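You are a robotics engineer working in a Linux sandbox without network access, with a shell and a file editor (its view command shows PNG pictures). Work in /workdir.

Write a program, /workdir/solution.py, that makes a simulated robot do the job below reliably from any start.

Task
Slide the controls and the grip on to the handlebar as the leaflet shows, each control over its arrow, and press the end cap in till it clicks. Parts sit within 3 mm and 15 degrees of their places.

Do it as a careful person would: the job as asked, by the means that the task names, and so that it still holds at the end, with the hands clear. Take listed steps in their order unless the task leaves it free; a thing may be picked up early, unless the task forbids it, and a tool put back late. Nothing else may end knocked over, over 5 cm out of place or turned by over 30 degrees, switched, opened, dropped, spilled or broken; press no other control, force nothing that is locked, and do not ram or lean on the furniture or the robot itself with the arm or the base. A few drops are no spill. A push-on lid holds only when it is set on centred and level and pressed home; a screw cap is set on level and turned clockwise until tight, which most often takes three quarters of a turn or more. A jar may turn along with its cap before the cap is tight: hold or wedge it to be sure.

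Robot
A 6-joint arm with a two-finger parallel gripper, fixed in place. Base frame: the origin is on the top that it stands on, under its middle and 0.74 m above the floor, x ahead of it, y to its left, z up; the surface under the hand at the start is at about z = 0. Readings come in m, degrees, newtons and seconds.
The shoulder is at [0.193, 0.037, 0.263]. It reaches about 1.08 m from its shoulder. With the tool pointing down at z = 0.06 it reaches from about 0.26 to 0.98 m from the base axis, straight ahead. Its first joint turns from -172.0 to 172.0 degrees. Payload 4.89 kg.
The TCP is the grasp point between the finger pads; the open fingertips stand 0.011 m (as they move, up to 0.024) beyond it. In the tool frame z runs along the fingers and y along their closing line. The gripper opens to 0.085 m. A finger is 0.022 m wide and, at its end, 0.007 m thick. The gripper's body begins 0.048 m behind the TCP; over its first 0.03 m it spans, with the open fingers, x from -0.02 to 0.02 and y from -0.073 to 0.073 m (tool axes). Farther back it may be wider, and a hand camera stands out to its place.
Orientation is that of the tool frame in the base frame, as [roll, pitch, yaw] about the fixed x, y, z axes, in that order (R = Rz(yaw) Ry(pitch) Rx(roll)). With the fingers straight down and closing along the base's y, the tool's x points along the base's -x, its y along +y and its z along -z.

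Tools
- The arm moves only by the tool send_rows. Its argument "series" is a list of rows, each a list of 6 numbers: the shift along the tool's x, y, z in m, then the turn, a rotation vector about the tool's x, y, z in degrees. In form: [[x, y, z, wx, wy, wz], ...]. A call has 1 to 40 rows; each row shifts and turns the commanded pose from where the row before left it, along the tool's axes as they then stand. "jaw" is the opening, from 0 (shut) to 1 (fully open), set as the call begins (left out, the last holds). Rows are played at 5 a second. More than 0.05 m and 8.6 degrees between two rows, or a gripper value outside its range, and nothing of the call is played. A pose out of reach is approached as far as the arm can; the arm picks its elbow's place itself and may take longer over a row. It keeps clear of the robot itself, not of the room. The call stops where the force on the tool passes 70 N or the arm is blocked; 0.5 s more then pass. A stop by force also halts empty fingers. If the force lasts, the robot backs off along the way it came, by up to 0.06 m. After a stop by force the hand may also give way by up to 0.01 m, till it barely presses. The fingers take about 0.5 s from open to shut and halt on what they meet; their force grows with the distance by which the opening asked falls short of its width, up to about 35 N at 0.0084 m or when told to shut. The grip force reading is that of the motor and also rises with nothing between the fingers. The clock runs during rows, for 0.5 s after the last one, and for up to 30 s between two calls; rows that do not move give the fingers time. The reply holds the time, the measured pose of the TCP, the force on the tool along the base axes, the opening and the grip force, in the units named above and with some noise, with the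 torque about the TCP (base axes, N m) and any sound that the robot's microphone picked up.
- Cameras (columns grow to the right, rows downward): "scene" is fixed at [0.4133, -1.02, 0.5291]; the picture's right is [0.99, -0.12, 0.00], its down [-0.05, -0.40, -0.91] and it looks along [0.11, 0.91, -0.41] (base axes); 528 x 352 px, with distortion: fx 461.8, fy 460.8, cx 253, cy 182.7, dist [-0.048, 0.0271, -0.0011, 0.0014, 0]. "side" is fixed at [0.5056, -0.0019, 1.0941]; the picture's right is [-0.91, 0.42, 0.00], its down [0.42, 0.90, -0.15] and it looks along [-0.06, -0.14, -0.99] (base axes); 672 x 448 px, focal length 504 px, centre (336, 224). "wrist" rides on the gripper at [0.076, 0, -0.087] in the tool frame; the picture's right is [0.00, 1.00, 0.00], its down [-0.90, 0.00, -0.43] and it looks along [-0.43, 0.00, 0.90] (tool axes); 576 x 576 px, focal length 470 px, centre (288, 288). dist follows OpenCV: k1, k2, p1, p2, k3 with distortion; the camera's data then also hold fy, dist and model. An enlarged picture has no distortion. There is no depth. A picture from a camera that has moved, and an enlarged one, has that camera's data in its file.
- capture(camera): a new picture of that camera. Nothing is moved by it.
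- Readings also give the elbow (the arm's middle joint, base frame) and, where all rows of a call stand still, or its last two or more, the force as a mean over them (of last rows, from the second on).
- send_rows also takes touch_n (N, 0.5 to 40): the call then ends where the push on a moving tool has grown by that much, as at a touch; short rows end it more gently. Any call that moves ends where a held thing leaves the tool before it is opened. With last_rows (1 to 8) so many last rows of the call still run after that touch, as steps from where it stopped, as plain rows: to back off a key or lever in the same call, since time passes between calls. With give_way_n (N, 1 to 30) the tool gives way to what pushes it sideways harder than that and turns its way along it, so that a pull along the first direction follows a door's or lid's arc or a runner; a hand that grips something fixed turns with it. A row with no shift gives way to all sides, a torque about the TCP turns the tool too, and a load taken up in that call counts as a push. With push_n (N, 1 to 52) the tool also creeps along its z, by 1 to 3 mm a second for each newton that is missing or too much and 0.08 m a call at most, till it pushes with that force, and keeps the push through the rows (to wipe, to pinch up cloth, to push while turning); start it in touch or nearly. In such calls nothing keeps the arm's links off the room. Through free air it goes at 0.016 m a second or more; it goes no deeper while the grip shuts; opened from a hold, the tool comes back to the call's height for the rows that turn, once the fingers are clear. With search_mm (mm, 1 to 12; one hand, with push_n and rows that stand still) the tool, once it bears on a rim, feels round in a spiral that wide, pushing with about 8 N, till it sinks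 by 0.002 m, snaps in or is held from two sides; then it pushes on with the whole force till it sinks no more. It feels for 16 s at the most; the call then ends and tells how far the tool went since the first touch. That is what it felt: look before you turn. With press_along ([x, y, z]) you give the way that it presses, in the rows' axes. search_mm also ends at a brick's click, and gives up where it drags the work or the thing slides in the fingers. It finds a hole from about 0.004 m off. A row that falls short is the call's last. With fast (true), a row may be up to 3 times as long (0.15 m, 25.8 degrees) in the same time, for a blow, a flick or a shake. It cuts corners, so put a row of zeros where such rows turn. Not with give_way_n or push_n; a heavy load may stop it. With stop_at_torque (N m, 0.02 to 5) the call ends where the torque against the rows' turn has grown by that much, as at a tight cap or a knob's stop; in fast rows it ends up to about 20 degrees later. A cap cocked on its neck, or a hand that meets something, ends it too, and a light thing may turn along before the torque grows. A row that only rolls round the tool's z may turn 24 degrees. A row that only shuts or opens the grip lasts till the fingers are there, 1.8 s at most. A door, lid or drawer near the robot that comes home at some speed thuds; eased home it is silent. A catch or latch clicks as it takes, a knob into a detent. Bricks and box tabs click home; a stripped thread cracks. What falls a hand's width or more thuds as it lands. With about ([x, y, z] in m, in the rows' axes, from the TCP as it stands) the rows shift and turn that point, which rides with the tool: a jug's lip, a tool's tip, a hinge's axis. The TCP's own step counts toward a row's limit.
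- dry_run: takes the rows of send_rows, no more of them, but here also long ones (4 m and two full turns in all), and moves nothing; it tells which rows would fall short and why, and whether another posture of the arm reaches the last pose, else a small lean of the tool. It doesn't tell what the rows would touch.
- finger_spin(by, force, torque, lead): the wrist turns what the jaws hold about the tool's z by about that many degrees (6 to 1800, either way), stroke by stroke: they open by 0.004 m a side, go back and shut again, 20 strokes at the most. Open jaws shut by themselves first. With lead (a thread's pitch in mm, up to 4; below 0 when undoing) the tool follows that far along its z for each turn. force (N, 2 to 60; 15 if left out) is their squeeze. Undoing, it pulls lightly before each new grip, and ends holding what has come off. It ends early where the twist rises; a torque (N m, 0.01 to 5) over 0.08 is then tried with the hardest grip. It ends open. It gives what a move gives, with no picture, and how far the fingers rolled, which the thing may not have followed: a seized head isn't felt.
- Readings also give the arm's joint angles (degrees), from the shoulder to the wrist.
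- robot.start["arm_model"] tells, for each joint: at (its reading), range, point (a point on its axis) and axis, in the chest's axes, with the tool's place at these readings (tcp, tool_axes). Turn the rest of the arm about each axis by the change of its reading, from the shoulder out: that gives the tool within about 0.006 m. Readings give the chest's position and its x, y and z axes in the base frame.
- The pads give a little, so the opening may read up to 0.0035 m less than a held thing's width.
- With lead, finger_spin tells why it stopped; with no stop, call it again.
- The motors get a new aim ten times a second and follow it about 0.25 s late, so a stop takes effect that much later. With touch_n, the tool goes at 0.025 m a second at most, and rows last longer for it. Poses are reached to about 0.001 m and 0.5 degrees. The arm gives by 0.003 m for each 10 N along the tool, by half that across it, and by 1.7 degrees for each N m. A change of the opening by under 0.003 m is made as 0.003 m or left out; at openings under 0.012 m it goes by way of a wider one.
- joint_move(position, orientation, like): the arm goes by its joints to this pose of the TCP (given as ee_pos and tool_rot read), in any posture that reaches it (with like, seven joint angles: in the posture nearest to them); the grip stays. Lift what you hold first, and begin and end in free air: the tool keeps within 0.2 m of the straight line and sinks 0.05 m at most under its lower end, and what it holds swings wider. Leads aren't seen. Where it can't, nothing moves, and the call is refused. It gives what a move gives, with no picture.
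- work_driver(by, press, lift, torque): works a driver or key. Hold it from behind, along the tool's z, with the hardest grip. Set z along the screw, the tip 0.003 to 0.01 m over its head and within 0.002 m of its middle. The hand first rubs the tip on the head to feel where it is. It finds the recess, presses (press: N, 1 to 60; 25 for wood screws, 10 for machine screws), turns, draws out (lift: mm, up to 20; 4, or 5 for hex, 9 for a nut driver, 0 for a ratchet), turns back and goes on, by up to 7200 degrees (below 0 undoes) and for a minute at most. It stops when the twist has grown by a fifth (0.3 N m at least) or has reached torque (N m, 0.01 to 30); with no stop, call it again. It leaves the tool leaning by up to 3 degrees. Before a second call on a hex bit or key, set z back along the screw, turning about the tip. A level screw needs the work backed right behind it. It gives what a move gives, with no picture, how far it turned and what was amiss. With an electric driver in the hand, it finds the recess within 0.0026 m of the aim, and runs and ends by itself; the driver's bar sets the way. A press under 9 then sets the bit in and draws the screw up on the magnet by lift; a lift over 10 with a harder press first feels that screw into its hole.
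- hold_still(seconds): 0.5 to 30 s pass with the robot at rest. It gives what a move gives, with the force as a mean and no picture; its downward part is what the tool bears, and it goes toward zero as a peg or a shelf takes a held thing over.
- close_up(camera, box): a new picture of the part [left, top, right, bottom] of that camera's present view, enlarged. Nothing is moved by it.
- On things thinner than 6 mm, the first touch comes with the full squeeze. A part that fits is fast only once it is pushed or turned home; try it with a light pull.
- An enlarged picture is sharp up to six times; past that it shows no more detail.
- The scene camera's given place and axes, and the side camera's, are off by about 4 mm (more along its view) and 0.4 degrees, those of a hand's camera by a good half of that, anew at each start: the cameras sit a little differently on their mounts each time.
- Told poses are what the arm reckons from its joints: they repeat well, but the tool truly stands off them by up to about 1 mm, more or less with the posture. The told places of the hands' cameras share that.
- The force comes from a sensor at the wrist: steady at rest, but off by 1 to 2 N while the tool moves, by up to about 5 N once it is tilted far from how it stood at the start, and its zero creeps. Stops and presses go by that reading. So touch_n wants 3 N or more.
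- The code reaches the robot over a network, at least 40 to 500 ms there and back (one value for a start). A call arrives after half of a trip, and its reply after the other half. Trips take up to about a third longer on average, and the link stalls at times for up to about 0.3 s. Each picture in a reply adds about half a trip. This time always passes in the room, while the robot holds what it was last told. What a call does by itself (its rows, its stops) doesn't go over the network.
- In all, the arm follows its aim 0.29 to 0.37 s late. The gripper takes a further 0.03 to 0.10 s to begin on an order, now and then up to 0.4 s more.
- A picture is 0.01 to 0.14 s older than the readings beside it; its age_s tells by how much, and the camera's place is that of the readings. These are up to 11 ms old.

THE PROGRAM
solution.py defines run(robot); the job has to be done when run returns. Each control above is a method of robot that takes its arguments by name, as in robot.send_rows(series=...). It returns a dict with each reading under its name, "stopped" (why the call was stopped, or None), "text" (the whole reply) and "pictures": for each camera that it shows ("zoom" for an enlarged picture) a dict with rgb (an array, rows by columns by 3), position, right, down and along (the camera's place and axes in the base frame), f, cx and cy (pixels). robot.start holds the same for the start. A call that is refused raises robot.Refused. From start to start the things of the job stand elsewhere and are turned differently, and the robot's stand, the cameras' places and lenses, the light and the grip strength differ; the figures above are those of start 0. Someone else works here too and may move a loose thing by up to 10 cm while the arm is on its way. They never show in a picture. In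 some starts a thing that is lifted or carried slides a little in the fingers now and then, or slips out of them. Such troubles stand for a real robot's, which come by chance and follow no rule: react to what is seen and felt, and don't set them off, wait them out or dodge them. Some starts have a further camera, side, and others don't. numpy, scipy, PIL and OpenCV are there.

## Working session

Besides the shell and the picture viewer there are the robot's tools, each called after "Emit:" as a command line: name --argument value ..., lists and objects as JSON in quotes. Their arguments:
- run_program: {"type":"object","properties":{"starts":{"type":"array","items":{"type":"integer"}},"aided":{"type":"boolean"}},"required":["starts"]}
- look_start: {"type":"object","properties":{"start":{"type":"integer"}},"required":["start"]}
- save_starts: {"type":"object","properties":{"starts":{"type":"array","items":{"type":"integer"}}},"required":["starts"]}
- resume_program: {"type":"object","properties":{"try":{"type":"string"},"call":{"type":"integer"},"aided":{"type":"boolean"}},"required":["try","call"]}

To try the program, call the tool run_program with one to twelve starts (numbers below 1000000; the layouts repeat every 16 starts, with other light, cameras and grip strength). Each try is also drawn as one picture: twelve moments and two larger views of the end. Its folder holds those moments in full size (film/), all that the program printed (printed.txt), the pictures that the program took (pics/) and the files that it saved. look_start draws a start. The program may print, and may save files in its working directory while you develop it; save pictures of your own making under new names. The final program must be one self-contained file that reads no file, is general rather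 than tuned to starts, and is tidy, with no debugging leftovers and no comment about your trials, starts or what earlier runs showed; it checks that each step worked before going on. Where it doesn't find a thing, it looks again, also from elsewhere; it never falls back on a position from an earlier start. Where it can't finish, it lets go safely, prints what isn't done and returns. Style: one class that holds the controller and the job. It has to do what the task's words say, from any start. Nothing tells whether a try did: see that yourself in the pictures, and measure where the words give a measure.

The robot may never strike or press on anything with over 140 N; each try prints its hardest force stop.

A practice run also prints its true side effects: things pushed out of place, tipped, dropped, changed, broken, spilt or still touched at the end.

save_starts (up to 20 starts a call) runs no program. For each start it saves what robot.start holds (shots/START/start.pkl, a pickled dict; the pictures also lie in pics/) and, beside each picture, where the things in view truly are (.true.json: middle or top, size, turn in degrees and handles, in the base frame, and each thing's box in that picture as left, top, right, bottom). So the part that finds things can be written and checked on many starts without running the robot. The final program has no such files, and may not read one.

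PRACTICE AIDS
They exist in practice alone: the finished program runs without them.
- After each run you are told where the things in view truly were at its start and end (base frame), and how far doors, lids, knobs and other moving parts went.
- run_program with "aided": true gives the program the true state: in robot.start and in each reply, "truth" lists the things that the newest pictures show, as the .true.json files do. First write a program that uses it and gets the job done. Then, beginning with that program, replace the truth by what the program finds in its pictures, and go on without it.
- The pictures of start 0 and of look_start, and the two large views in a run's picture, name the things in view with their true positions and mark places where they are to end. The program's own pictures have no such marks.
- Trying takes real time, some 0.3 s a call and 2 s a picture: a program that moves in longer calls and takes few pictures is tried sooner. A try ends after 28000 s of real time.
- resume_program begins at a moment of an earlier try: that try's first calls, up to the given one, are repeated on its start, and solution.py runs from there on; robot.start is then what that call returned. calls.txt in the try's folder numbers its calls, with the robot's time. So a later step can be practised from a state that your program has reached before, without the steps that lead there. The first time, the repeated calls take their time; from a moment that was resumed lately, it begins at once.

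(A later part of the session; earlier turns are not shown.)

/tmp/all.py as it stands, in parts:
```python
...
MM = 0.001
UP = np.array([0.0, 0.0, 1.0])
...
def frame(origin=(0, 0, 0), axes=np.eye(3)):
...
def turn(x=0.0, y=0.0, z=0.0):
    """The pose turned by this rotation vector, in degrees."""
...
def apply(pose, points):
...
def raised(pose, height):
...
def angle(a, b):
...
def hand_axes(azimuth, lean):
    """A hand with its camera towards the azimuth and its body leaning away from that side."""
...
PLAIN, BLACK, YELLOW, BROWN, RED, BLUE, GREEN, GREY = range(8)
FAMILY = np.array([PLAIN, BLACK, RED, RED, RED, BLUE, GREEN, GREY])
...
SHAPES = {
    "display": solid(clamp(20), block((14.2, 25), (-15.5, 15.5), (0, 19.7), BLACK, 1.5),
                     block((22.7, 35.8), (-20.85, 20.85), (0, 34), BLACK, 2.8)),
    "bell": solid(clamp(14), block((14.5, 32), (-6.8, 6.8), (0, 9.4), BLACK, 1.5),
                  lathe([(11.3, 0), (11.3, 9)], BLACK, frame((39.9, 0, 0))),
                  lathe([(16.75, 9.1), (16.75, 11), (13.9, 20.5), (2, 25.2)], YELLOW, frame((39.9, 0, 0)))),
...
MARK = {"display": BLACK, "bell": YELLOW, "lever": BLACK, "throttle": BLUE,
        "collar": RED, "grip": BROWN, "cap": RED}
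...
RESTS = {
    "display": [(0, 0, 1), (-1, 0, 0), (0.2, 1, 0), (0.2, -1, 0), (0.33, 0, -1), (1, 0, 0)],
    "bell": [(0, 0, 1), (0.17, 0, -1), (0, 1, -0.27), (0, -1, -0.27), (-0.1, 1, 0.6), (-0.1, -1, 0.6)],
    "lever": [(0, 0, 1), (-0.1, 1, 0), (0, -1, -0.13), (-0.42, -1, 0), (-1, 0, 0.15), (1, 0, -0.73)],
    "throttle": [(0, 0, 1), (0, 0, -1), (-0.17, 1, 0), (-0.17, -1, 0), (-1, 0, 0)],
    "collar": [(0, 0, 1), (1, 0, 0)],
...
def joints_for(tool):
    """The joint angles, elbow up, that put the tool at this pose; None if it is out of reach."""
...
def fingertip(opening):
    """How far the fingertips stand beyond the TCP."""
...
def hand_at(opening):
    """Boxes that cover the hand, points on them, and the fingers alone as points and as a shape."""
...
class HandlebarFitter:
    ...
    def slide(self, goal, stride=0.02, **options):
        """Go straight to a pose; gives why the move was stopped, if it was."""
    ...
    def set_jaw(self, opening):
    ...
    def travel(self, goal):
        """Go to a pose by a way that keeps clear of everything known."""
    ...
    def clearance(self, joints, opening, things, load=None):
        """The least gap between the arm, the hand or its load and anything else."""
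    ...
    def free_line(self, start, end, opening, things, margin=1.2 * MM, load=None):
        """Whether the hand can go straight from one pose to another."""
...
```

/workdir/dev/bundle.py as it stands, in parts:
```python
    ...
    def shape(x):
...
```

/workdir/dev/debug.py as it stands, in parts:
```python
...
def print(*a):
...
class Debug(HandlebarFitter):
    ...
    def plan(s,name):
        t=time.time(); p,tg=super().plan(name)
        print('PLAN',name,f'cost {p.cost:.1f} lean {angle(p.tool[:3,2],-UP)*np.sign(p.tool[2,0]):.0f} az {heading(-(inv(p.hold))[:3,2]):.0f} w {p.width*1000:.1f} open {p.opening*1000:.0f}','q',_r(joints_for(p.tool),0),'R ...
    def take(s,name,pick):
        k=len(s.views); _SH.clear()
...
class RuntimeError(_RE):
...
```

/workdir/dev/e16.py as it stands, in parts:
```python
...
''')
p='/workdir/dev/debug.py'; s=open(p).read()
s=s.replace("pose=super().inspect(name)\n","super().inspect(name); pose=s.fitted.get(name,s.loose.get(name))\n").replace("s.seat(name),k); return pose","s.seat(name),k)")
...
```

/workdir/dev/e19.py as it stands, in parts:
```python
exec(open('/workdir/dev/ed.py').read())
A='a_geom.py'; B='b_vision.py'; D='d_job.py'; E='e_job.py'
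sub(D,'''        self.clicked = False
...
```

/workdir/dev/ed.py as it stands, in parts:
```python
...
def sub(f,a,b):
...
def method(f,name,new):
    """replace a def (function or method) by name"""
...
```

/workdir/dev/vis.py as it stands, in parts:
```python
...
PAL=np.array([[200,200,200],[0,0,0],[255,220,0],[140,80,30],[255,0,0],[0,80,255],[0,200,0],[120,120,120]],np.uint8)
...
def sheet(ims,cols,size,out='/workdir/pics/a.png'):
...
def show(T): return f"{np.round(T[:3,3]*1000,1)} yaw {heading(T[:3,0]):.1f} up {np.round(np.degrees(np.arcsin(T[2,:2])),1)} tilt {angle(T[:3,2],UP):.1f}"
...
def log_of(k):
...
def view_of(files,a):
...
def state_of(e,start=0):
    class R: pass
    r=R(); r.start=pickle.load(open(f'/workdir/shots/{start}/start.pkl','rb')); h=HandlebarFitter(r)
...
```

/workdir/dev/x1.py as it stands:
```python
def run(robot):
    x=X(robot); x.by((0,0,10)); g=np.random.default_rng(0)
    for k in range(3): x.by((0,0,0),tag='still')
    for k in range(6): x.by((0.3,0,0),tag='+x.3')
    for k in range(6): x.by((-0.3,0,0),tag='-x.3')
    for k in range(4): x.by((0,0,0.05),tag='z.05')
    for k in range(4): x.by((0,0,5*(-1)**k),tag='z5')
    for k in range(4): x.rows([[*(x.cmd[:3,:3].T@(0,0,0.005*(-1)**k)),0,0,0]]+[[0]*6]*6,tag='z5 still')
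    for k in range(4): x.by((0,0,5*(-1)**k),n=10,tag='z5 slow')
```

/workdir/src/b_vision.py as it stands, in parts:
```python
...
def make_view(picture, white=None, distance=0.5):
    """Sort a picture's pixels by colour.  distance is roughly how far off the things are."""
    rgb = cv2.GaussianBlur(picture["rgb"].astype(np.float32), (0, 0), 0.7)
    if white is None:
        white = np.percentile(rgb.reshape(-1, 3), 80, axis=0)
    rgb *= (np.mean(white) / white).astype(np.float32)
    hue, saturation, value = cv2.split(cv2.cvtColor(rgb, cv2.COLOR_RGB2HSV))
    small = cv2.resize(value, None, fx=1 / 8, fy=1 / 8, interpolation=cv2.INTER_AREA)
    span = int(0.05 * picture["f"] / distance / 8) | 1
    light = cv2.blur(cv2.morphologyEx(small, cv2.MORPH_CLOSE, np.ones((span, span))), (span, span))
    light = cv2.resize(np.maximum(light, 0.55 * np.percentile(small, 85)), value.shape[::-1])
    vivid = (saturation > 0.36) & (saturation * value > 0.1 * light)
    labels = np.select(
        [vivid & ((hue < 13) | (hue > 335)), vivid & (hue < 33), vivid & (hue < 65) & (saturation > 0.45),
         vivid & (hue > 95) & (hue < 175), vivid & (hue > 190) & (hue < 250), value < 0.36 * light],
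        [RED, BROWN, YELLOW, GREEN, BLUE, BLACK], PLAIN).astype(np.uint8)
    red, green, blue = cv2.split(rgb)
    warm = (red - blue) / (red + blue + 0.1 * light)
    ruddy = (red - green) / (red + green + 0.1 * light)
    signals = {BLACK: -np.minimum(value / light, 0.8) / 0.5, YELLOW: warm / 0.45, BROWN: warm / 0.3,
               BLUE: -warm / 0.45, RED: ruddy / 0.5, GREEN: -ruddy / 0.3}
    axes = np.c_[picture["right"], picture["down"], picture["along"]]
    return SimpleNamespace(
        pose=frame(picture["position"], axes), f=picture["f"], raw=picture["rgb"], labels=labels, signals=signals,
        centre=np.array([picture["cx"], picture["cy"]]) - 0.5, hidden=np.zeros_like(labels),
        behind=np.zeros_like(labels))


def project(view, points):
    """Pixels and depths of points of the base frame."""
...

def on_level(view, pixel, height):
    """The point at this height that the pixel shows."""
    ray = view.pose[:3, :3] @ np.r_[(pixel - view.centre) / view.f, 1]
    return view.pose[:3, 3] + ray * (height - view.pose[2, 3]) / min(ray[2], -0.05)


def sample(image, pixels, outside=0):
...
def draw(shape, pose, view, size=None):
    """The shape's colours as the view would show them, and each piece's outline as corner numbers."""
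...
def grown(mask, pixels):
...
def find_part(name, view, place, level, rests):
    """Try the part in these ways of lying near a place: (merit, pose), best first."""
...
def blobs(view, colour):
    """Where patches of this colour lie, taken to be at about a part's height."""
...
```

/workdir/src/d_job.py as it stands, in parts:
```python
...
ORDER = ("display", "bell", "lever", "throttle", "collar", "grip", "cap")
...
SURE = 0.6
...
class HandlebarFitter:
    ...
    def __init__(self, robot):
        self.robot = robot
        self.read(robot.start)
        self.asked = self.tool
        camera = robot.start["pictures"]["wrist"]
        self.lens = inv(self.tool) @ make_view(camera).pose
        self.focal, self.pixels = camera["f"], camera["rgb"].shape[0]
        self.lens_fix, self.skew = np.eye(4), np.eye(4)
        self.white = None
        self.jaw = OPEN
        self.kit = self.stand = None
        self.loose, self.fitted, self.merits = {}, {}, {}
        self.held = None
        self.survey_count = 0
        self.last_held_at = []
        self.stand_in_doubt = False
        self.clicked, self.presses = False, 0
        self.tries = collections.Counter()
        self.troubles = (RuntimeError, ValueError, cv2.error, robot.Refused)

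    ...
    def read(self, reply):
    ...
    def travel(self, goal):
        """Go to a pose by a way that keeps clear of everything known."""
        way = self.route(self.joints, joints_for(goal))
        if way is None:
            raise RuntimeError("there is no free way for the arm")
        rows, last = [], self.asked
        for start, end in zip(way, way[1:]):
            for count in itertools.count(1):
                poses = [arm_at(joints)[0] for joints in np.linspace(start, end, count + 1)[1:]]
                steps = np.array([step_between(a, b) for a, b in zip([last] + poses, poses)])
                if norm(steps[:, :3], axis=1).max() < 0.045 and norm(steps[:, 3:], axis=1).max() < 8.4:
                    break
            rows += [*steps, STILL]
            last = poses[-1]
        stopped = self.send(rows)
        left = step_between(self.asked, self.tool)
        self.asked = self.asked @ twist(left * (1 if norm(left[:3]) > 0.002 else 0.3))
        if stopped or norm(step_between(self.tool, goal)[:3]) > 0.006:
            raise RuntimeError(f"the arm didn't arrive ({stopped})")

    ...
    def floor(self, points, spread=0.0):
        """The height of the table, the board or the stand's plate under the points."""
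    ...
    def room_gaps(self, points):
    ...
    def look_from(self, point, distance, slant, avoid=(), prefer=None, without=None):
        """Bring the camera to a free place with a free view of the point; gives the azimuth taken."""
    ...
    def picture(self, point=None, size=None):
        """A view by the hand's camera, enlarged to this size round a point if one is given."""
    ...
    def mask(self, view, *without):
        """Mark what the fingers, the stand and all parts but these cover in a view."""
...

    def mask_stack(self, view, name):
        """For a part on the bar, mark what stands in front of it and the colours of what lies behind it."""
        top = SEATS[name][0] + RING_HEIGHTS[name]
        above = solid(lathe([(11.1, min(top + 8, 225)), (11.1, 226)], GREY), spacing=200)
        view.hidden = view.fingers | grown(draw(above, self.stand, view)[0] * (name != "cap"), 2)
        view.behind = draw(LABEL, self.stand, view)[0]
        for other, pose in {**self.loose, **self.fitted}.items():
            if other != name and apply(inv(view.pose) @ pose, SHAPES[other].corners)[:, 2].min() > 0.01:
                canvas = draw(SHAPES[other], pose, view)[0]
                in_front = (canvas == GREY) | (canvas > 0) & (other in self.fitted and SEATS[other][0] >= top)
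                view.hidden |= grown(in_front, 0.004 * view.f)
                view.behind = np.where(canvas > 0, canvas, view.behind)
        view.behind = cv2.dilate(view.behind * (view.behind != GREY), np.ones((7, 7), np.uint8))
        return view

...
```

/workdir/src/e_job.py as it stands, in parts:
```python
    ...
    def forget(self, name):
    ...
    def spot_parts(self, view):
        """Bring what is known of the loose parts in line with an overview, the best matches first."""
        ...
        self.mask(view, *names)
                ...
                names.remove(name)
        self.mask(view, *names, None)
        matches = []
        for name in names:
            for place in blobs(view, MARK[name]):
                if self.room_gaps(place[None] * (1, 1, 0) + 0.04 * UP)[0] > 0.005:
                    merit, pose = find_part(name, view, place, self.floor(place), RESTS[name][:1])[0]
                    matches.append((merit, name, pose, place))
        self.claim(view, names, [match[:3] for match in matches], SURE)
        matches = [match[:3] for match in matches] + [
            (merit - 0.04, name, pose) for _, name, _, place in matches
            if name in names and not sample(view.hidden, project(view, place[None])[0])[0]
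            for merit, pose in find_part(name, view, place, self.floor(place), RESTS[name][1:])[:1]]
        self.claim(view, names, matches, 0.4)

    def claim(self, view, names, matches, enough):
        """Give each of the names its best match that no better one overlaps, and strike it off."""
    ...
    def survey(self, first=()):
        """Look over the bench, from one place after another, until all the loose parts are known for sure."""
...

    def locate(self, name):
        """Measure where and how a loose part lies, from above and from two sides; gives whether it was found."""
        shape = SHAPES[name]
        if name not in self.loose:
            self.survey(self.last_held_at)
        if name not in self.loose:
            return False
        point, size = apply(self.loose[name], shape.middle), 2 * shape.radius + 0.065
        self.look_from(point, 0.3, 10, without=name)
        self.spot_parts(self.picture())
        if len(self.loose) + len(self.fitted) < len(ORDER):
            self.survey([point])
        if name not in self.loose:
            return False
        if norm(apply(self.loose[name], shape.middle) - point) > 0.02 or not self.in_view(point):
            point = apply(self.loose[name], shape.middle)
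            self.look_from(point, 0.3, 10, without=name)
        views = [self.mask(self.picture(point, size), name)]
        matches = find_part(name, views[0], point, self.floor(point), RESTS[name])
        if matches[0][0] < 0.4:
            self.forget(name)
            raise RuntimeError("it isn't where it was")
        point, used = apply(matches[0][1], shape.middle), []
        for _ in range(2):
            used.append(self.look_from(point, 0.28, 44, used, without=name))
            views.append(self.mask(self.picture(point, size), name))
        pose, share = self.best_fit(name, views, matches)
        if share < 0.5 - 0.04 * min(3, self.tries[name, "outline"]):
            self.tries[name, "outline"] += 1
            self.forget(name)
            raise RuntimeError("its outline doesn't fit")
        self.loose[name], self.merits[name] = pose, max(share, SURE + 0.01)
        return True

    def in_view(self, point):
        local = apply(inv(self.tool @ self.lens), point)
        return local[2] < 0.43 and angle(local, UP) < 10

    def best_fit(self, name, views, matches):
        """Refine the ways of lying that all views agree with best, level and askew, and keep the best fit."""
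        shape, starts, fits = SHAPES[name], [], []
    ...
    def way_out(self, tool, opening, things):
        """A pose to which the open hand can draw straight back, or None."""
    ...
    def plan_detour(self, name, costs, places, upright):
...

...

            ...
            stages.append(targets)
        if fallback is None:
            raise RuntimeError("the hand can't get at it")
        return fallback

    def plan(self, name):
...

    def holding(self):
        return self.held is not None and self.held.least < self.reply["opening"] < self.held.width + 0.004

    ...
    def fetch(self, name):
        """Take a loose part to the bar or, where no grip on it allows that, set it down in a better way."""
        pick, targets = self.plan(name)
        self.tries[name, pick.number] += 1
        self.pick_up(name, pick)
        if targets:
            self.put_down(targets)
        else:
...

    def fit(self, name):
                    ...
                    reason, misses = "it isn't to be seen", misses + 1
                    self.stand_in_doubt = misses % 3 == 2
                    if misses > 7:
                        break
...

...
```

```bash
cd /workdir; cp -r src /tmp/src_before_e20; cat > dev/e20.py <<'E'
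exec(open('/workdir/dev/ed.py').read())
sub('b_vision.py','value < 0.36 * light]','value < 0.47 * light]')
method('b_vision.py','on_level','''
def on_level(view, pixels, height):
    """The points at this height that the pixels show."""
    slopes = (np.asarray(pixels) - view.centre) / view.f
    rays = np.concatenate([slopes, np.ones_like(slopes[..., :1])], axis=-1) @ view.pose[:3, :3].T
    return view.pose[:3, 3] + rays * (height - view.pose[2, 3]) / np.minimum(rays[..., 2:], -0.05)
''')
sub('d_job.py','''    def mask_stack(self, view, name):''','''    def off_bench(self, view):
        """The pixels of an overview that show the robot, the leaflet, a wall or what is far from the stand."""
        size = view.labels.shape[::-1]
        grid = np.dstack(np.meshgrid(*[np.arange(4, length, 8) for length in size]))
        pixels = grid.reshape(-1, 2)
        away = norm(on_level(view, pixels, 0) - self.stand[:3, 3], axis=1) > 0.65
        for height in np.arange(0.04, min(0.34, view.pose[2, 3]), 0.025):
            away |= self.room_gaps(on_level(view, pixels, height)) < 0
        return cv2.resize(away.reshape(grid.shape[:2]).astype(np.uint8), size, interpolation=cv2.INTER_NEAREST)

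    def mask_stack(self, view, name):''')
sub('d_job.py','''        self.last_held_at = []
''','''        self.last_held_at, self.false_leads = [], []
''')
sub('d_job.py','''        rows, last = [], self.asked
''','''        rows, last = [], self.asked
        stride = 0.03 if self.held else 0.045
''')
sub('d_job.py','max() < 0.045 and','max() < stride and')
sub('e_job.py','''        self.mask(view, *names, None)
        matches = []
        for name in names:
            for place in blobs(view, MARK[name]):
                if self.room_gaps(place[None] * (1, 1, 0) + 0.04 * UP)[0] > 0.005:
                    merit, pose = find_part(name, view, place, self.floor(place), RESTS[name][:1])[0]
                    matches.append((merit, name, pose, place))
        self.claim(view, names, [match[:3] for match in matches], SURE)
        matches = [match[:3] for match in matches] + [
            (merit - 0.04, name, pose) for _, name, _, place in matches
            if name in names and not sample(view.hidden, project(view, place[None])[0])[0]
            for merit, pose in find_part(name, view, place, self.floor(place), RESTS[name][1:])[:1]]
        self.claim(view, names, matches, 0.4)
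''','''        self.mask(view, *names, None).hidden |= self.off_bench(view)

        def match(name, place, rests, doubt):
            merit, pose = find_part(name, view, place, self.floor(place), rests)[0]
            middle = apply(pose, SHAPES[name].middle)
            doubt += 0.12 * sum(n == name and norm(lead - middle) < 0.03 for n, lead in self.false_leads)
            return merit - doubt, name, pose

        patches = [(name, place) for name in names for place in blobs(view, MARK[name])]
        matches = [match(name, place, RESTS[name][:1], 0) for name, place in patches]
        self.claim(view, names, matches, SURE)
        matches += [match(name, place, RESTS[name][1:], 0.04) for name, place in patches
                    if name in names and not sample(view.hidden, project(view, place[None])[0])[0]]
        self.claim(view, names, matches, 0.4)
''')
method('e_job.py','locate','''
    def locate(self, name):
        """Find a loose part and measure it; gives whether it was found.  A place that doesn't hold up is given up."""
        if name not in self.loose:
            self.survey(self.last_held_at)
        try:
            if name in self.loose:
                self.look_again(name)
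            if name in self.loose:
                self.measure(name)
        except RuntimeError:
            if name in self.loose:
                self.false_leads.append((name, self.middle(name)))
            self.forget(name)
            raise
        return name in self.loose

    def middle(self, name):
        return apply(self.loose[name], SHAPES[name].middle)

    def look_again(self, name):
        """Look down on a loose part, and search for whatever isn't where it was."""
        point = self.middle(name)
        self.look_from(point, 0.3, 10, without=name)
        self.spot_parts(self.picture())
        if len(self.loose) + len(self.fitted) < len(ORDER):
            self.survey([point])
        if name in self.loose and (norm(self.middle(name) - point) > 0.02 or not self.in_view(point)):
            self.look_from(self.middle(name), 0.3, 10, without=name)

    def measure(self, name):
        """Measure where and how the part under the camera lies, from there and from two sides."""
        point, size = self.middle(name), 2 * SHAPES[name].radius + 0.065
        views = [self.mask(self.picture(point, size), name)]
        matches = find_part(name, views[0], point, self.floor(point), RESTS[name])
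        if matches[0][0] < 0.4:
            raise RuntimeError("it isn't where it was")
        point, used = apply(matches[0][1], SHAPES[name].middle), []
        for _ in range(2):
            used.append(self.look_from(point, 0.28, 44, used, without=name))
            views.append(self.mask(self.picture(point, size), name))
        pose, share = self.best_fit(name, views, matches)
        if share < 0.5 - 0.04 * min(3, self.tries[name, "outline"]):
            self.tries[name, "outline"] += 1
            raise RuntimeError("its outline doesn't fit")
        self.loose[name], self.merits[name] = pose, max(share, SURE + 0.01)
''')
sub('e_job.py','''                    self.stand_in_doubt = misses % 3 == 2
''','''                    self.stand_in_doubt, self.false_leads = misses % 3 == 2, []
''')
E
python3 dev/e20.py; bash dev/build.sh
cat > dev/t34.py <<'E'
# replay all logged overviews through spot_parts; compare with where the part was next measured
exec(open('/workdir/dev/vis.py').read())
for d in sorted(sum([glob.glob('/workdir/runs/'+p+'_*') for p in sys.argv[1:]],[])):
    d,L,files=log_of(d); out=[]; t=time.time()
    for i,e in enumerate(L):
        if e['kind']!='survey': continue
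        v=view_of(files,e['views'][0]); h=state_of(e); h.merits=dict(e['merits'])
        v.fingers=grown(draw(hand_at(round(float(e['views'][0]['opening']),3)).shape,v.tool,v)[0],0.004*v.f)
        old=dict(h.loose); h.spot_parts(v)
        for n,p in h.loose.items():
            if old.get(n) is p: continue
            nxt=[x for x in L[i:] if x['kind']=='locate' and x['name']==n and x['share']>.5][:1]
            c=apply(p,SHAPES[n].middle)
            err=norm(c-apply(nxt[0]['pose'],SHAPES[n].middle)) if nxt else -1
            out.append(f"{n[:3]}{h.merits[n]:.2f}"+('' if 0<=err<.02 else f"(!{i}:{c[0]:.2f},{c[1]:.2f} err{err:.2f})"))
        out+=[f'LOST-{n}' for n in old if n not in h.loose]
    print(d.split('/')[-1],f'{time.time()-t:.0f}s',' '.join(out))
E
python3 dev/t34.py 031 > /tmp/a.txt & python3 dev/t34.py 030 027 > /tmp/b.txt; wait; cat /tmp/a.txt /tmp/b.txt
```

```text
1867 solution.pyTraceback (most recent call last):
  File "/workdir/dev/t34.py", line 7, in <module>
    v=view_of(files,e['views'][0]); h=state_of(e); h.merits=dict(e['merits'])
                                      ~~~~~~~~^^^
  File "<string>", line 47, in state_of
  File "/tmp/all.py", line 739, in __init__
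    self.troubles = (RuntimeError, ValueError, cv2.error, robot.Refused)
                                                          ^^^^^^^^^^^^^
AttributeError: 'R' object has no attribute 'Refused'
Traceback (most recent call last):
  File "/workdir/dev/t34.py", line 7, in <module>
    v=view_of(files,e['views'][0]); h=state_of(e); h.merits=dict(e['merits'])
                                      ~~~~~~~~^^^
  File "<string>", line 47, in state_of
  File "/tmp/all.py", line 739, in __init__
    self.troubles = (RuntimeError, ValueError, cv2.error, robot.Refused)
                                                          ^^^^^^^^^^^^^
AttributeError: 'R' object has no attribute 'Refused'
```

```bash
cd /workdir; sed -i 's/    class R: pass/    class R: Refused=KeyError/' dev/vis.py; python3 dev/t34.py 031 > /tmp/a.txt & python3 dev/t34.py 030 027 > /tmp/b.txt; wait; cat /tmp/a.txt /tmp/b.txt
```

```text
031_start19 7s lev0.89(!1:0.33,-0.21 err-1.00) dis0.88 bel0.81(!1:0.18,-0.30 err-1.00) cap0.47(!1:0.44,-0.55 err-1.00) cap0.91(!2:0.44,-0.56 err-1.00) col0.90(!2:0.34,-0.60 err-1.00) thr0.88(!2:0.25,-0.69 err-1.00) gri0.73(!2:0.37,-0.73 err-1.00) dis0.87(!9:0.03,-0.61 err-1.00) dis0.88(!12:0.03,-0.61 err-1.00) dis0.51(!14:0.46,0.11 err-1.00) dis0.86(!16:0.03,-0.61 err-1.00)
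031_start30 6s col0.93 bel0.86 dis0.82 lev0.66 cap0.86 thr0.77 gri0.66 dis0.83 dis0.86 lev0.68 lev0.73
031_start31 5s col0.90 lev0.89 cap0.83 bel0.81 dis0.87 thr0.87 gri0.65
031_start33 7s dis0.90 col0.89 lev0.78 cap0.48 cap0.85 thr0.84 gri0.71 bel0.76
031_start34 3s dis0.91 cap0.87 lev0.87 bel0.82 col0.78 thr0.83 gri0.68
031_start36 4s bel0.84 cap0.82(!1:0.52,0.12 err0.35) lev0.81 dis0.81 col0.63(!1:0.70,-0.18 err0.35) thr0.83 gri0.66 col0.53(!43:0.70,-0.19 err0.36) cap0.92 LOST-collar col0.92
027_start21 5s col0.90 lev0.84 dis0.83 cap0.92 thr0.85 bel0.81 gri0.84 dis0.67 bel0.75
027_start24 10s col0.89 lev0.87 dis0.82 cap0.90 bel0.84 gri0.85 dis0.76(!6:0.73,-0.44 err0.52) thr0.69
027_start25 7s dis0.88 lev0.83 cap0.60 bel0.74 col0.74 gri0.71 thr0.71 dis0.90
027_start28 23s dis0.95 col0.87 lev0.82 cap0.88 thr0.82 bel0.80 gri0.69 dis0.70 dis0.63 dis0.69 dis0.65 thr0.82 thr0.83 thr0.84 cap0.89
030_start22 5s dis0.90 col0.86 lev0.82 bel0.57(!1:0.56,-0.25 err0.04) gri0.52 cap0.91 bel0.86 thr0.83 gri0.76
030_start23 5s lev0.83 dis0.82 cap0.87 bel0.86 col0.84 thr0.80 gri0.67 thr0.70 thr0.60
030_start26 7s dis0.93 col0.92 lev0.81 cap0.94 bel0.81 gri0.74 thr0.67 thr0.67 dis0.73(!6:0.18,-0.77 err0.47) LOST-throttle
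030_start27 4s col0.92 cap0.86 dis0.81 lev0.79 bel0.76 thr0.84 gri0.69 dis0.89
030_start29 6s col0.94 lev0.79 dis0.75 bel0.59(!1:0.40,-0.20 err0.04) cap0.55 bel0.87 gri0.80 cap0.76 dis0.66(!2:0.18,-0.20 err0.44) dis0.84
030_start32 5s col0.83 dis0.78 lev0.74 cap0.89 bel0.85 thr0.84 gri0.67 dis0.94 dis0.83 thr0.87
```

```bash
cd /workdir; grep -E 'LOCATE|outline' runs/031_start36/full.txt | cut -c1-140; cat > dev/t35.py <<'E'
exec(open('/workdir/dev/vis.py').read())
ims=[]
for run,i in (('027_start24',6),('030_start26',6),('030_start29',2),('031_start36',1)):
    d,L,files=log_of('/workdir/runs/'+run); e=L[i]
    v=view_of(files,e['views'][0]); print(run,list(e['loose']),list(e['fitted']),e['merits'])
    ims.append((255*np.clip(v.raw/np.percentile(v.raw,97),0,1)**.7).astype(np.uint8)); ims.append(PAL[v.labels])
sheet(ims,4,450)
E
python3 dev/t35.py
```

```text
LOCATE display merit 0.85 share 0.74 [405.2, -47.5, 8.2] yaw 74.6 up [-0.0, -0.0] tilt 0.0  (0.8s)
LOCATE bell merit 0.80 share 0.74 [524.4, -254.5, 7.5] yaw 40.8 up [-0.0, 0.0] tilt 0.0  (0.3s)
LOCATE lever merit 0.75 share 0.61 [431.0, 39.3, 8.1] yaw 140.1 up [0.0, -0.0] tilt 0.0  (0.4s)
LOCATE throttle merit 0.80 share 0.71 [701.9, -446.4, -1.1] yaw 136.1 up [0.0, 0.0] tilt 0.0  (1.1s)
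LOCATE throttle merit 0.87 share 0.74 [555.2, -364.7, -1.3] yaw -2.2 up [0.0, -0.0] tilt 0.0  (1.1s)
LOCATE collar merit 0.67 share 0.19 [702.2, -187.6, 23.6] yaw -143.1 up [52.0, 6.8] tilt 127.2  (0.9s)
collar: its outline doesn't fit
LOCATE collar merit 0.90 share 0.88 [517.4, 115.5, 6.8] yaw -11.3 up [-14.4, -20.2] tilt 25.2  (0.0s)
LOCATE grip merit 0.83 share 0.99 [800.2, -329.8, 8.0] yaw -1.8 up [-0.0, 0.0] tilt 0.0  (0.0s)
LOCATE cap merit 0.98 share 0.71 [699.3, -188.9, 7.8] yaw 11.0 up [0.0, -0.0] tilt 0.0  (0.7s)
027_start24 ['collar', 'lever', 'display', 'cap', 'bell', 'grip'] [] {'collar': 0.8924731182795699, 'lever': 0.7530655219069327, 'display': 0.7214562543873451, 'cap': 0.9, 'bell': 0.7995351226537076, 'grip': 0.8475382449648795}
030_start26 ['collar', 'lever', 'display', 'cap', 'grip', 'bell', 'throttle'] [] {'collar': 0.9176090468497576, 'lever': 0.749589057817851, 'display': 0.7193575655114116, 'cap': 0.9405405405405406, 'grip': 0.7357535619284584, 'bell': 0.7340480483825579, 'throttle': 0.5560079686336271}
030_start29 ['collar', 'lever', 'bell', 'cap'] [] {'collar': 0.9367088607594937, 'lever': 0.7322736527891759, 'bell': 0.5944139285575125, 'cap': 0.5521696574225122}
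031_start36 [] [] {}
```

View /workdir/pics/a.png

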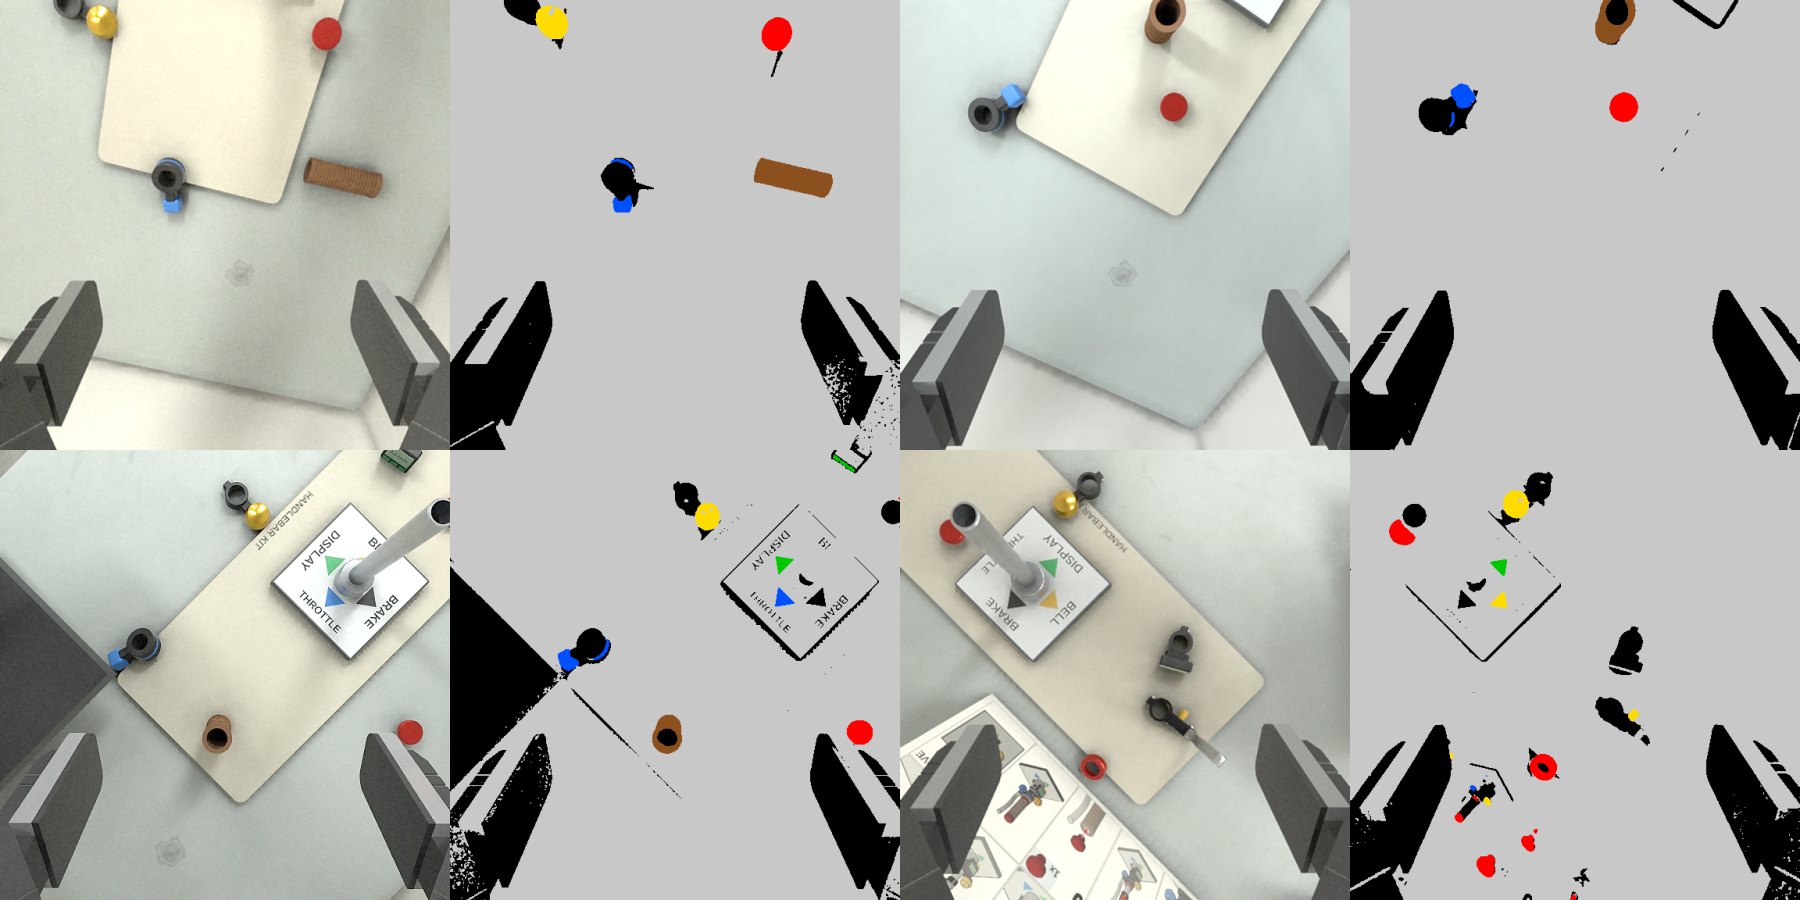

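```bash
cd /workdir; cat > dev/e21.py <<'E'
exec(open('/workdir/dev/ed.py').read())
method('b_vision.py','agreement','''
def agreement(canvas, labels, hidden):
    """How well a drawn shape covers pixels of its colours and no others, at each place in a window."""
    size = np.sqrt(np.count_nonzero(canvas))
    filled = cv2.morphologyEx(grown(canvas, 0), cv2.MORPH_CLOSE, np.ones((int(size * 0.7) | 1,) * 2),
                              borderType=cv2.BORDER_CONSTANT, borderValue=0)
    near = grown(canvas, 0.2 * size) > 0
    colours = set(np.unique(canvas)) - {PLAIN, GREY}

    def overlap(seen, kernel):
        return cv2.matchTemplate(seen.astype(np.float32), kernel.astype(np.float32), cv2.TM_CCORR)

    foreign = np.isin(FAMILY[labels], list({RED, BLUE} - set(FAMILY[list(colours)]))) & (hidden == 0)
    total, merit = 0.0, -1.5 * overlap(foreign, near)
    for colour in colours:
        want = canvas == colour
        weight, unwanted = (1.0, near & (filled == 0)) if colour == BLACK else (2.0, (near | (filled > 0)) & ~want)
        total += weight * want.sum()
        merit += weight * overlap(np.where(hidden > 0, 0.3, labels == colour), want - 0.8 * unwanted)
    return merit / max(total, 1)
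''')
E
python3 dev/e21.py; python3 dev/t34.py 031 026 > /tmp/a.txt & python3 dev/t34.py 030 027 > /tmp/b.txt; wait; cat /tmp/a.txt /tmp/b.txt | cut -c1-330
```

```text
026_start17 9s dis0.89 col0.85 lev0.75 cap0.54 cap0.85 thr0.81 gri0.70 bel0.77 thr0.67
026_start18 36s dis0.90 lev0.82 bel0.80 col0.76 cap0.87 thr0.87 gri0.70 LOST-cap cap0.57(!83:0.33,-0.21 err-1.00) LOST-cap cap0.58(!105:0.33,-0.21 err-1.00) LOST-cap cap0.58(!127:0.33,-0.21 err-1.00) LOST-cap LOST-cap cap0.57(!149:0.33,-0.21 err-1.00) LOST-cap LOST-cap cap0.57(!171:0.33,-0.21 err-1.00) LOST-cap cap0.58(!193:0.33
026_start20 43s lev0.81 bel0.81 dis0.80 cap0.77(!1:0.52,0.12 err0.35) col0.51(!1:0.70,-0.19 err0.36) cap0.92 thr0.79 gri0.69 LOST-collar col0.68 thr0.81 thr0.86 col0.85 cap0.54(!87:0.66,-0.01 err-1.00) LOST-cap cap0.58(!100:0.45,-0.25 err-1.00) LOST-cap cap0.54(!105:0.62,0.00 err-1.00) cap0.48(!107:0.48,-0.01 err-1.00) LOST-cap 
031_start19 13s dis0.88 lev0.86(!1:0.33,-0.21 err-1.00) bel0.81(!1:0.18,-0.30 err-1.00) cap0.45(!1:0.44,-0.55 err-1.00) cap0.91(!2:0.44,-0.56 err-1.00) col0.88(!2:0.34,-0.60 err-1.00) thr0.88(!2:0.25,-0.69 err-1.00) gri0.71(!2:0.37,-0.73 err-1.00) dis0.87(!9:0.03,-0.61 err-1.00) dis0.88(!12:0.03,-0.61 err-1.00) dis0.51(!14:0.46,
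031_start30 9s col0.89 bel0.86 dis0.82 lev0.63 cap0.86 thr0.76 gri0.66 dis0.83 dis0.86 lev0.68 lev0.59
031_start31 7s lev0.87 col0.86 cap0.82 bel0.79 dis0.87 thr0.86 gri0.65
031_start33 10s dis0.90 col0.86 lev0.75 cap0.44 cap0.85 thr0.82 gri0.70 bel0.76
031_start34 5s dis0.91 cap0.87 lev0.84 bel0.82 col0.76 thr0.82 gri0.68
031_start36 6s bel0.82 dis0.81 lev0.79 cap0.77(!1:0.52,0.12 err0.35) col0.56(!1:0.70,-0.18 err0.35) thr0.82 gri0.66 col0.51(!43:0.70,-0.19 err0.35) cap0.92 LOST-collar col0.86
027_start21 7s col0.87 lev0.83 dis0.83 cap0.92 thr0.85 bel0.80 gri0.84 dis0.67 bel0.75
027_start24 15s col0.87 lev0.85 dis0.82 cap0.90 bel0.83 thr0.67 gri0.84 thr0.66 thr0.69
027_start25 11s dis0.88 lev0.83 cap0.61 bel0.74 gri0.71 thr0.70 col0.66 dis0.90
027_start28 37s dis0.95 col0.82 lev0.80 cap0.88 thr0.81 bel0.79 gri0.68 dis0.70 dis0.63 dis0.69 dis0.65 thr0.81 thr0.83 thr0.82 cap0.89
030_start22 8s dis0.90 col0.86 lev0.80 bel0.56(!1:0.56,-0.25 err0.04) gri0.51 cap0.91 bel0.86 thr0.81 gri0.76
030_start23 8s lev0.83 dis0.82 cap0.87 bel0.84 col0.83 thr0.79 gri0.67 thr0.69 thr0.59
030_start26 11s dis0.93 col0.90 lev0.79 cap0.94 bel0.81 gri0.73 thr0.64 thr0.66 thr0.68
030_start27 6s col0.90 cap0.86 dis0.81 lev0.78 bel0.74 thr0.83 gri0.68 dis0.89
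030_start29 11s col0.89 lev0.77 dis0.75 bel0.58(!1:0.40,-0.20 err0.04) cap0.52 bel0.86 gri0.79 cap0.74 thr0.55 dis0.84
030_start32 7s col0.83 dis0.78 lev0.74 cap0.89 bel0.85 thr0.81 gri0.67 dis0.94 dis0.83 thr0.85
```

```bash
cd /workdir; cat dev/t22.py; cat dev/t12.py | head -40; grep -h -A1 'left the tool' runs/02[3-9]*/full.txt runs/03*/full.txt | grep '#' | cut -c1-110
```

```text
# random drops: t22.py seed count [names]
import sys; A=sys.argv[1:]; sys.argv=sys.argv[:1]
exec(open('/workdir/dev/t12.py').read())
def case(seed,names):
    rng=np.random.default_rng(seed); i=rng.integers(16); h=world(i); n=rng.choice(names); sh=SHAPES[n]
    for m in ORDER[:ORDER.index(n)]: del h.loose[m]; h.fitted[m]=h.seat(m)
    up=RESTS[n][rng.integers(len(RESTS[n]))]; home=h.loose[n][:3,3]
    while True:
        p=home+(h.stand[:3,3]-home)*rng.uniform()+rng.normal(size=3)*0.05
        T=resting(sh,up,rng.uniform(0,360),p,float(h.floor(p))); sk=apply(T,sh.skin)
        if h.things(n).tree.query(sk)[0].min()>0.001 and h.room_gaps(sk).min()>-0.0005: break
    h.loose[n]=T; return h,n,i,up
if __name__=='__main__':
  for seed in (map(int,A[0].split(",")) if "," in A[0] else range(int(A[0]),int(A[0])+int(A[1]))):
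    h,n,i,up=case(seed,A[2:] or ORDER); sh=SHAPES[n]; out=f'{seed} L{i} {n} {up} at {np.round(apply(inv(h.kit)@h.loose[n],sh.middle)[:2]*1000).tolist()}'; t=time.time()
    for k in range(5):
        try: p,tg=h.plan(n)
        except RuntimeError as e: out+=f' FAIL {e}'; break
        if not tg: out+=' mount'; break
        T=h.plan_put(n,p.hold,p.width,tg).target; u=T[2,:3]; out+=f' -> {np.round(u,1).tolist()}'
        if n not in ROUND and min(angle(u,r) for r in RESTS[n])>5: T=resting(sh,UP,heading(T[:3,0]),T[:3,3],float(h.floor(T[:3,3]))); out+='(topple)'
        h.loose[n]=T
    else: out+=' LOOP'
    print(out,f'{time.time()-t:.0f}s',flush=True)
exec(open('/workdir/dev/vis.py').read())
class R: pass
def world(i):
    d={}
    for j in (i,i+16,i+32,1 if i==13 else i):
      if j<36:
        for c in ['scene','side','wrist']:
            for o in json.load(open(f'shots/{j}/pics/000_{c}.true.json'))['things']:
                if j%16==i or o['name']=='handlebar stand': d[o['name']]=o
    r=R(); r.start=pickle.load(open(f'shots/{i}/start.pkl','rb')); h=HandlebarFitter(r)
    o=d['handlebar stand']; h.kit=h.stand=frame([*o['centre'][:2],0])@turn(z=o['yaw'])
    for n,k in NAMES.items():
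        t=d[k]; T=true_pose(n,t)
        if t['tilt']>=80: T=resting(SHAPES[n],(1,0,0) if t['tilt']<100 else (0,0,-1),t['yaw'],t['centre'],t['foot_top_z'][0])
        elif t['tilt']: T[2,3]=0.009
        h.loose[n]=T
    return h
if __name__=='__main__':
  for i in map(int,sys.argv[1:]):
    h=world(i); print('layout',i)
    for n in ORDER:
      for k in range(3):
        t=time.time()
        try: p,tg=h.plan(n)
        except RuntimeError as e: print('  ',n,'FAIL',e,round(time.time()-t,1)); break
        m=None if tg else h.plan_mount(n,p.hold,p.width)
        print('  ',n,f'cost {p.cost:.1f} lean {angle(p.tool[:3,2],-UP)*np.sign(p.tool[2,0]):.0f} az {heading(-(inv(p.hold))[:3,2]):.0f} open {(p.opening-p.width)*1000:.0f}','RESTAGE' if tg else (m and f'mount {m.cost:.1f} drop {m.drop*1000:.0f} lean {angle(m.tool[:3,2],-UP):.0f} q {np.round(joints_for(m.tool))}'),round(time.time()-t,1))
        if not tg: break
        h.loose[n]=h.plan_put(n,p.hold,p.width,tg).target; print('      to',show(inv(h.kit)@h.loose[n]))
      del h.loose[n]; h.fitted[n]=h.seat(n)
    #182 t298 n5  p[409.2, -357.2, 139.6] F[-0.2, 0.0, -1.2] w20.5 STOP row 5: the held thing left the tool  
    #27 t46 n4 {'jaw': 0.32} p[373.1, -726.8, 98.5] F[-0.1, -0.4, 0.0] w28.5 STOP row 4: the held thing left t
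    #73 t127 n4 {'jaw': 0.33} p[113.9, -522.3, 89.3] F[-0.3, 0.1, 1.9] w29.6 STOP row 4: the held thing left t
    #74 t128 n6  p[114.0, -522.1, 112.0] F[0.0, 0.2, -1.0] w28.5 STOP row 3: the held thing left the tool  
    #49 t98 n6  p[411.0, -300.4, 75.3] F[-0.4, -1.9, -0.7] w0.0 STOP row 6: the held thing left the tool  
    #125 t246 n6  p[435.5, -263.9, 80.2] F[-2.8, -0.4, 0.6] w0.0 STOP row 6: the held thing left the tool  
    #245 t489 n14  p[488.7, -170.3, 271.4] F[-0.3, -0.7, -0.9] w0.0 STOP row 14: the held thing left the tool 
    #246 t490 n6  p[448.6, -18.1, 389.7] F[0.1, 0.1, -0.9] w0.0   
    #170 t369 n6  p[558.4, -366.3, 69.4] F[0.2, -1.3, -0.3] w0.0 STOP row 6: the held thing left the tool  
    #189 t407 n12  p[583.0, -282.3, 181.9] F[1.2, -0.9, -0.1] w0.0 STOP row 4: the held thing left the tool  
    #190 t409 n6  p[632.9, -284.1, 384.7] F[0.2, -1.0, -0.1] w0.0   
    #30 t70 n35  p[237.2, -569.0, 273.2] F[1.0, 0.9, 1.0] w0.0 STOP row 35: the held thing left the tool HEARD
    #31 t76 n24 {'touch_n': 8.0} p[355.7, -568.7, 272.4] F[0.6, 1.0, 0.3] w0.0   
    #62 t157 n6  p[238.8, -572.4, 99.7] F[0.9, 1.0, 0.2] w0.0 STOP row 6: the held thing left the tool  
    #217 t537 n19  p[237.0, -691.3, 255.1] F[1.7, 0.4, 0.8] w0.0 STOP row 10: the held thing left the tool HEA
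    #218 t539 n5  p[234.9, -693.1, 391.5] F[1.4, 0.1, -0.1] w0.0   
    #363 t843 n22  p[293.0, -598.5, 286.3] F[0.0, -0.6, 0.4] w0.0 STOP row 13: the held thing left the tool HE
    #364 t845 n6  p[244.0, -582.3, 387.3] F[-0.5, -1.1, 0.1] w0.0   
    #36 t79 n17  p[442.3, -316.9, 151.5] F[0.8, 0.2, 1.2] w0.0 STOP row 14: the held thing left the tool HEARD
    #37 t82 n7  p[394.4, -343.6, 386.7] F[-0.1, 0.7, 0.1] w0.0   
    #185 t411 n5  p[705.7, -386.7, 82.9] F[0.6, 1.0, -2.5] w0.0 STOP row 5: the held thing left the tool  
    #30 t64 n17  p[136.5, -521.2, 130.9] F[0.2, -0.1, 0.7] w0.0 STOP row 15: the held thing left the tool HEAR
    #31 t67 n8  p[110.6, -564.7, 387.9] F[0.2, -0.5, 0.1] w0.0   
    #32 t75 n17  p[438.9, -48.5, 214.6] F[0.1, 0.2, -3.3] w0.0 STOP row 9: the held thing left the tool HEARD 
    #33 t78 n10  p[427.6, 2.8, 388.1] F[0.3, -0.2, -0.4] w0.0   
    #148 t371 n40  p[438.6, -1.1, 340.5] F[0.7, 0.1, 1.3] w0.0 STOP row 40: the held thing left the tool HEARD
    #149 t372 n4  p[389.9, -17.2, 388.6] F[0.2, -0.4, 1.2] w0.0   
    #189 t469 n4  p[459.4, -316.0, 42.6] F[2.1, -1.2, -1.2] w0.0 STOP row 4: the held thing left the tool  
    #190 t471 n4 {'jaw': 0.35} p[459.4, -316.0, 42.6] F[2.0, -1.1, -1.2] w29.9   
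```

```bash
cd /workdir; sed -i 's/^class R: pass/class R: Refused=KeyError/' dev/t12.py; export OMP_NUM_THREADS=1 OPENBLAS_NUM_THREADS=1; (timeout 560 python3 dev/t22.py 1000 60 > /tmp/a.txt 2>&1 & timeout 560 python3 dev/t22.py 1100 60 > /tmp/b.txt 2>&1; wait); cat /tmp/a.txt /tmp/b.txt | wc -l; cat /tmp/a.txt /tmp/b.txt | grep -E 'FAIL|LOOP|Error' | cut -c1-170
```

```text
120
1032 L6 cap (1, 0, 0) at [-28.0, 66.0] FAIL the hand can't get at it 9s
1037 L6 lever (1, 0, -0.73) at [27.0, 30.0] FAIL the hand can't get at it 11s
1049 L15 bell (-0.1, 1, 0.6) at [19.0, -32.0] FAIL the hand can't get at it 11s
```

```bash
cd /workdir; cat > dev/e22.py <<'E'
exec(open('/workdir/dev/ed.py').read())
sub('e_job.py','''        if fallback is None:
            raise RuntimeError("the hand can't get at it")
        return fallback
''','''        return fallback or (None, None)

    def plan_rake(self, name):
        """For a part that is hemmed in: how the shut fingers get behind it, and the shift that takes it into the open."""
        pose, middle = self.loose[name], self.middle(name)
        skin, others, things = apply(pose, SHAPES[name].skin[::3]), self.things(name), self.things(name, pose)
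        foot, tips = skin[:, 2].min(), hand_at(0).tips

        def room(shift):
            moved = skin + shift
            if np.any(self.floor(moved) > np.maximum(moved[:, 2], self.floor(skin)) + MM):
                return -1.0
            return min(others.tree.query(moved)[0].min(), self.room_gaps(moved * (1, 1, 0) + 0.12 * UP).min())

        shifts = [0.07 * turn(z=azimuth)[:3, 0] for azimuth in range(0, 360, 20)]
        shifts = [shift for shift in shifts if min(room(k * shift) for k in (0.1, 0.3, 0.6, 1)) > min(room(0), 0.004) - MM]
        for shift, lean, azimuth in itertools.product(sorted(shifts, key=room, reverse=True), (0, 30, 55), range(0, 360, 30)):
            tool = hand_axes(azimuth, lean)
            tool[:3, 3] = np.r_[middle[:2], foot + 0.003 - apply(tool, tips)[:, 2].min()]
            tool[:2, 3] -= fingertip(0) * tool[:2, 2]
            starts = (frame(-k * shift) @ tool for k in np.arange(0.3, 1.1, 0.1))
            start = next((at for at in starts if self.clearance(joints_for(at), 0, things) > 2 * MM), None)
            if start is not None and self.free_line(start, frame(0.6 * shift) @ tool, 0, others):
                if (near := self.way_out(start, 0, things)) is not None:
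                    return SimpleNamespace(near=near, start=start, end=frame(0.6 * shift) @ tool, shift=shift)
        raise RuntimeError("the hand can't get at it")
''')
sub('e_job.py','''    def holding(self):''','''    def rake(self, name):
        """Push a loose part to where there is more room round it."""
        rake = self.plan_rake(name)
        self.set_jaw(0)
        self.travel(rake.near)
        if self.slide(rake.start, 0.004, touch_n=4):
            raise RuntimeError("the fingers met something")
        self.slide(rake.end, 0.004, touch_n=6)
        self.slide(frame(-0.1 * rake.shift) @ self.asked)
        self.loose[name] = frame(rake.shift + (self.tool - rake.end)[:3, 3] * (1, 1, 0)) @ self.loose[name]

    def holding(self):''')
sub('e_job.py','''        pick, targets = self.plan(name)
        self.tries''','''        pick, targets = self.plan(name)
        if pick is None:
            self.rake(name)
            return
        self.tries''')
E
python3 dev/e22.py
python3 - <<'E'
s=open('/workdir/dev/t22.py').read()
s=s.replace("        if not tg: out+=' mount'; break","""        if p is None:
            try: r=h.plan_rake(n)
            except RuntimeError as e: out+=' FAIL rake'; break
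            T=frame(r.shift)@h.loose[n]; sk=apply(T,sh.skin); T=raised(T,-np.min(sk[:,2]-h.floor(sk))); h.loose[n]=T; out+=f' RAKE lean {angle(r.start[:3,2],-UP):.0f} to {np.round(apply(inv(h.kit)@T,sh.middle)[:2]*1000).tolist()}'; continue
        if not tg: out+=' mount'; break""").replace("rng.normal(size=3)*0.05","rng.normal(size=3)*0.05\n        if seed>=5000: p=h.stand[:3,3]+rng.normal(size=3)*0.04").replace('range(5)','range(6)')
open('/workdir/dev/t22.py','w').write(s)
s=open('/workdir/dev/debug.py').read()
s=s.replace("p,tg=super().plan(name)\n","p,tg=super().plan(name)\n        if p is None: print('RAKE',name); return p,tg\n")
open('/workdir/dev/debug.py','w').write(s)
E
export OMP_NUM_THREADS=1 OPENBLAS_NUM_THREADS=1; (timeout 500 python3 dev/t22.py 1032,1037,1049 0 > /tmp/a.txt 2>&1; timeout 400 python3 dev/t22.py 5100 30 >> /tmp/a.txt 2>&1 ) & timeout 560 python3 dev/t22.py 5000 40 > /tmp/b.txt 2>&1; wait; cat /tmp/a.txt /tmp/b.txt | wc -l; cat /tmp/a.txt /tmp/b.txt | grep -E 'FAIL|LOOP|Error|RAKE' | cut -c1-200
```

```text
73
1032 L6 cap (1, 0, 0) at [-28.0, 66.0] RAKE lean 55 to [36.0, 96.0] -> [0.8, 0.0, 0.6] mount 49s
1037 L6 lever (1, 0, -0.73) at [27.0, 30.0] RAKE lean 55 to [-13.0, 87.0] -> [0.0, -1.0, -0.1] -> [0.0, 0.0, 1.0] mount 38s
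1049 L15 bell (-0.1, 1, 0.6) at [19.0, -32.0] FAIL rake 29s
5103 L11 lever (0, 0, 1) at [-53.0, -10.0] RAKE lean 30 to [-93.0, 47.0] -> [0.0, 0.0, 1.0] mount 33s
5106 L0 cap (0, 0, 1) at [16.0, -36.0] RAKE lean 55 to [86.0, -30.0] mount 70s
5122 L0 bell (-0.1, 1, 0.6) at [-34.0, 7.0] FAIL rake 28s
5018 L7 lever (-0.1, 1, 0) at [-12.0, -61.0] RAKE lean 30 to [-78.0, -85.0] -> [-0.1, 1.0, -0.0] -> [0.0, 0.0, 1.0] mount 27s
5023 L3 cap (0, 0, -1) at [-26.0, 98.0] FAIL rake 36s
5031 L14 lever (-0.42, -1, 0) at [50.0, -26.0] FAIL rake 19s
```

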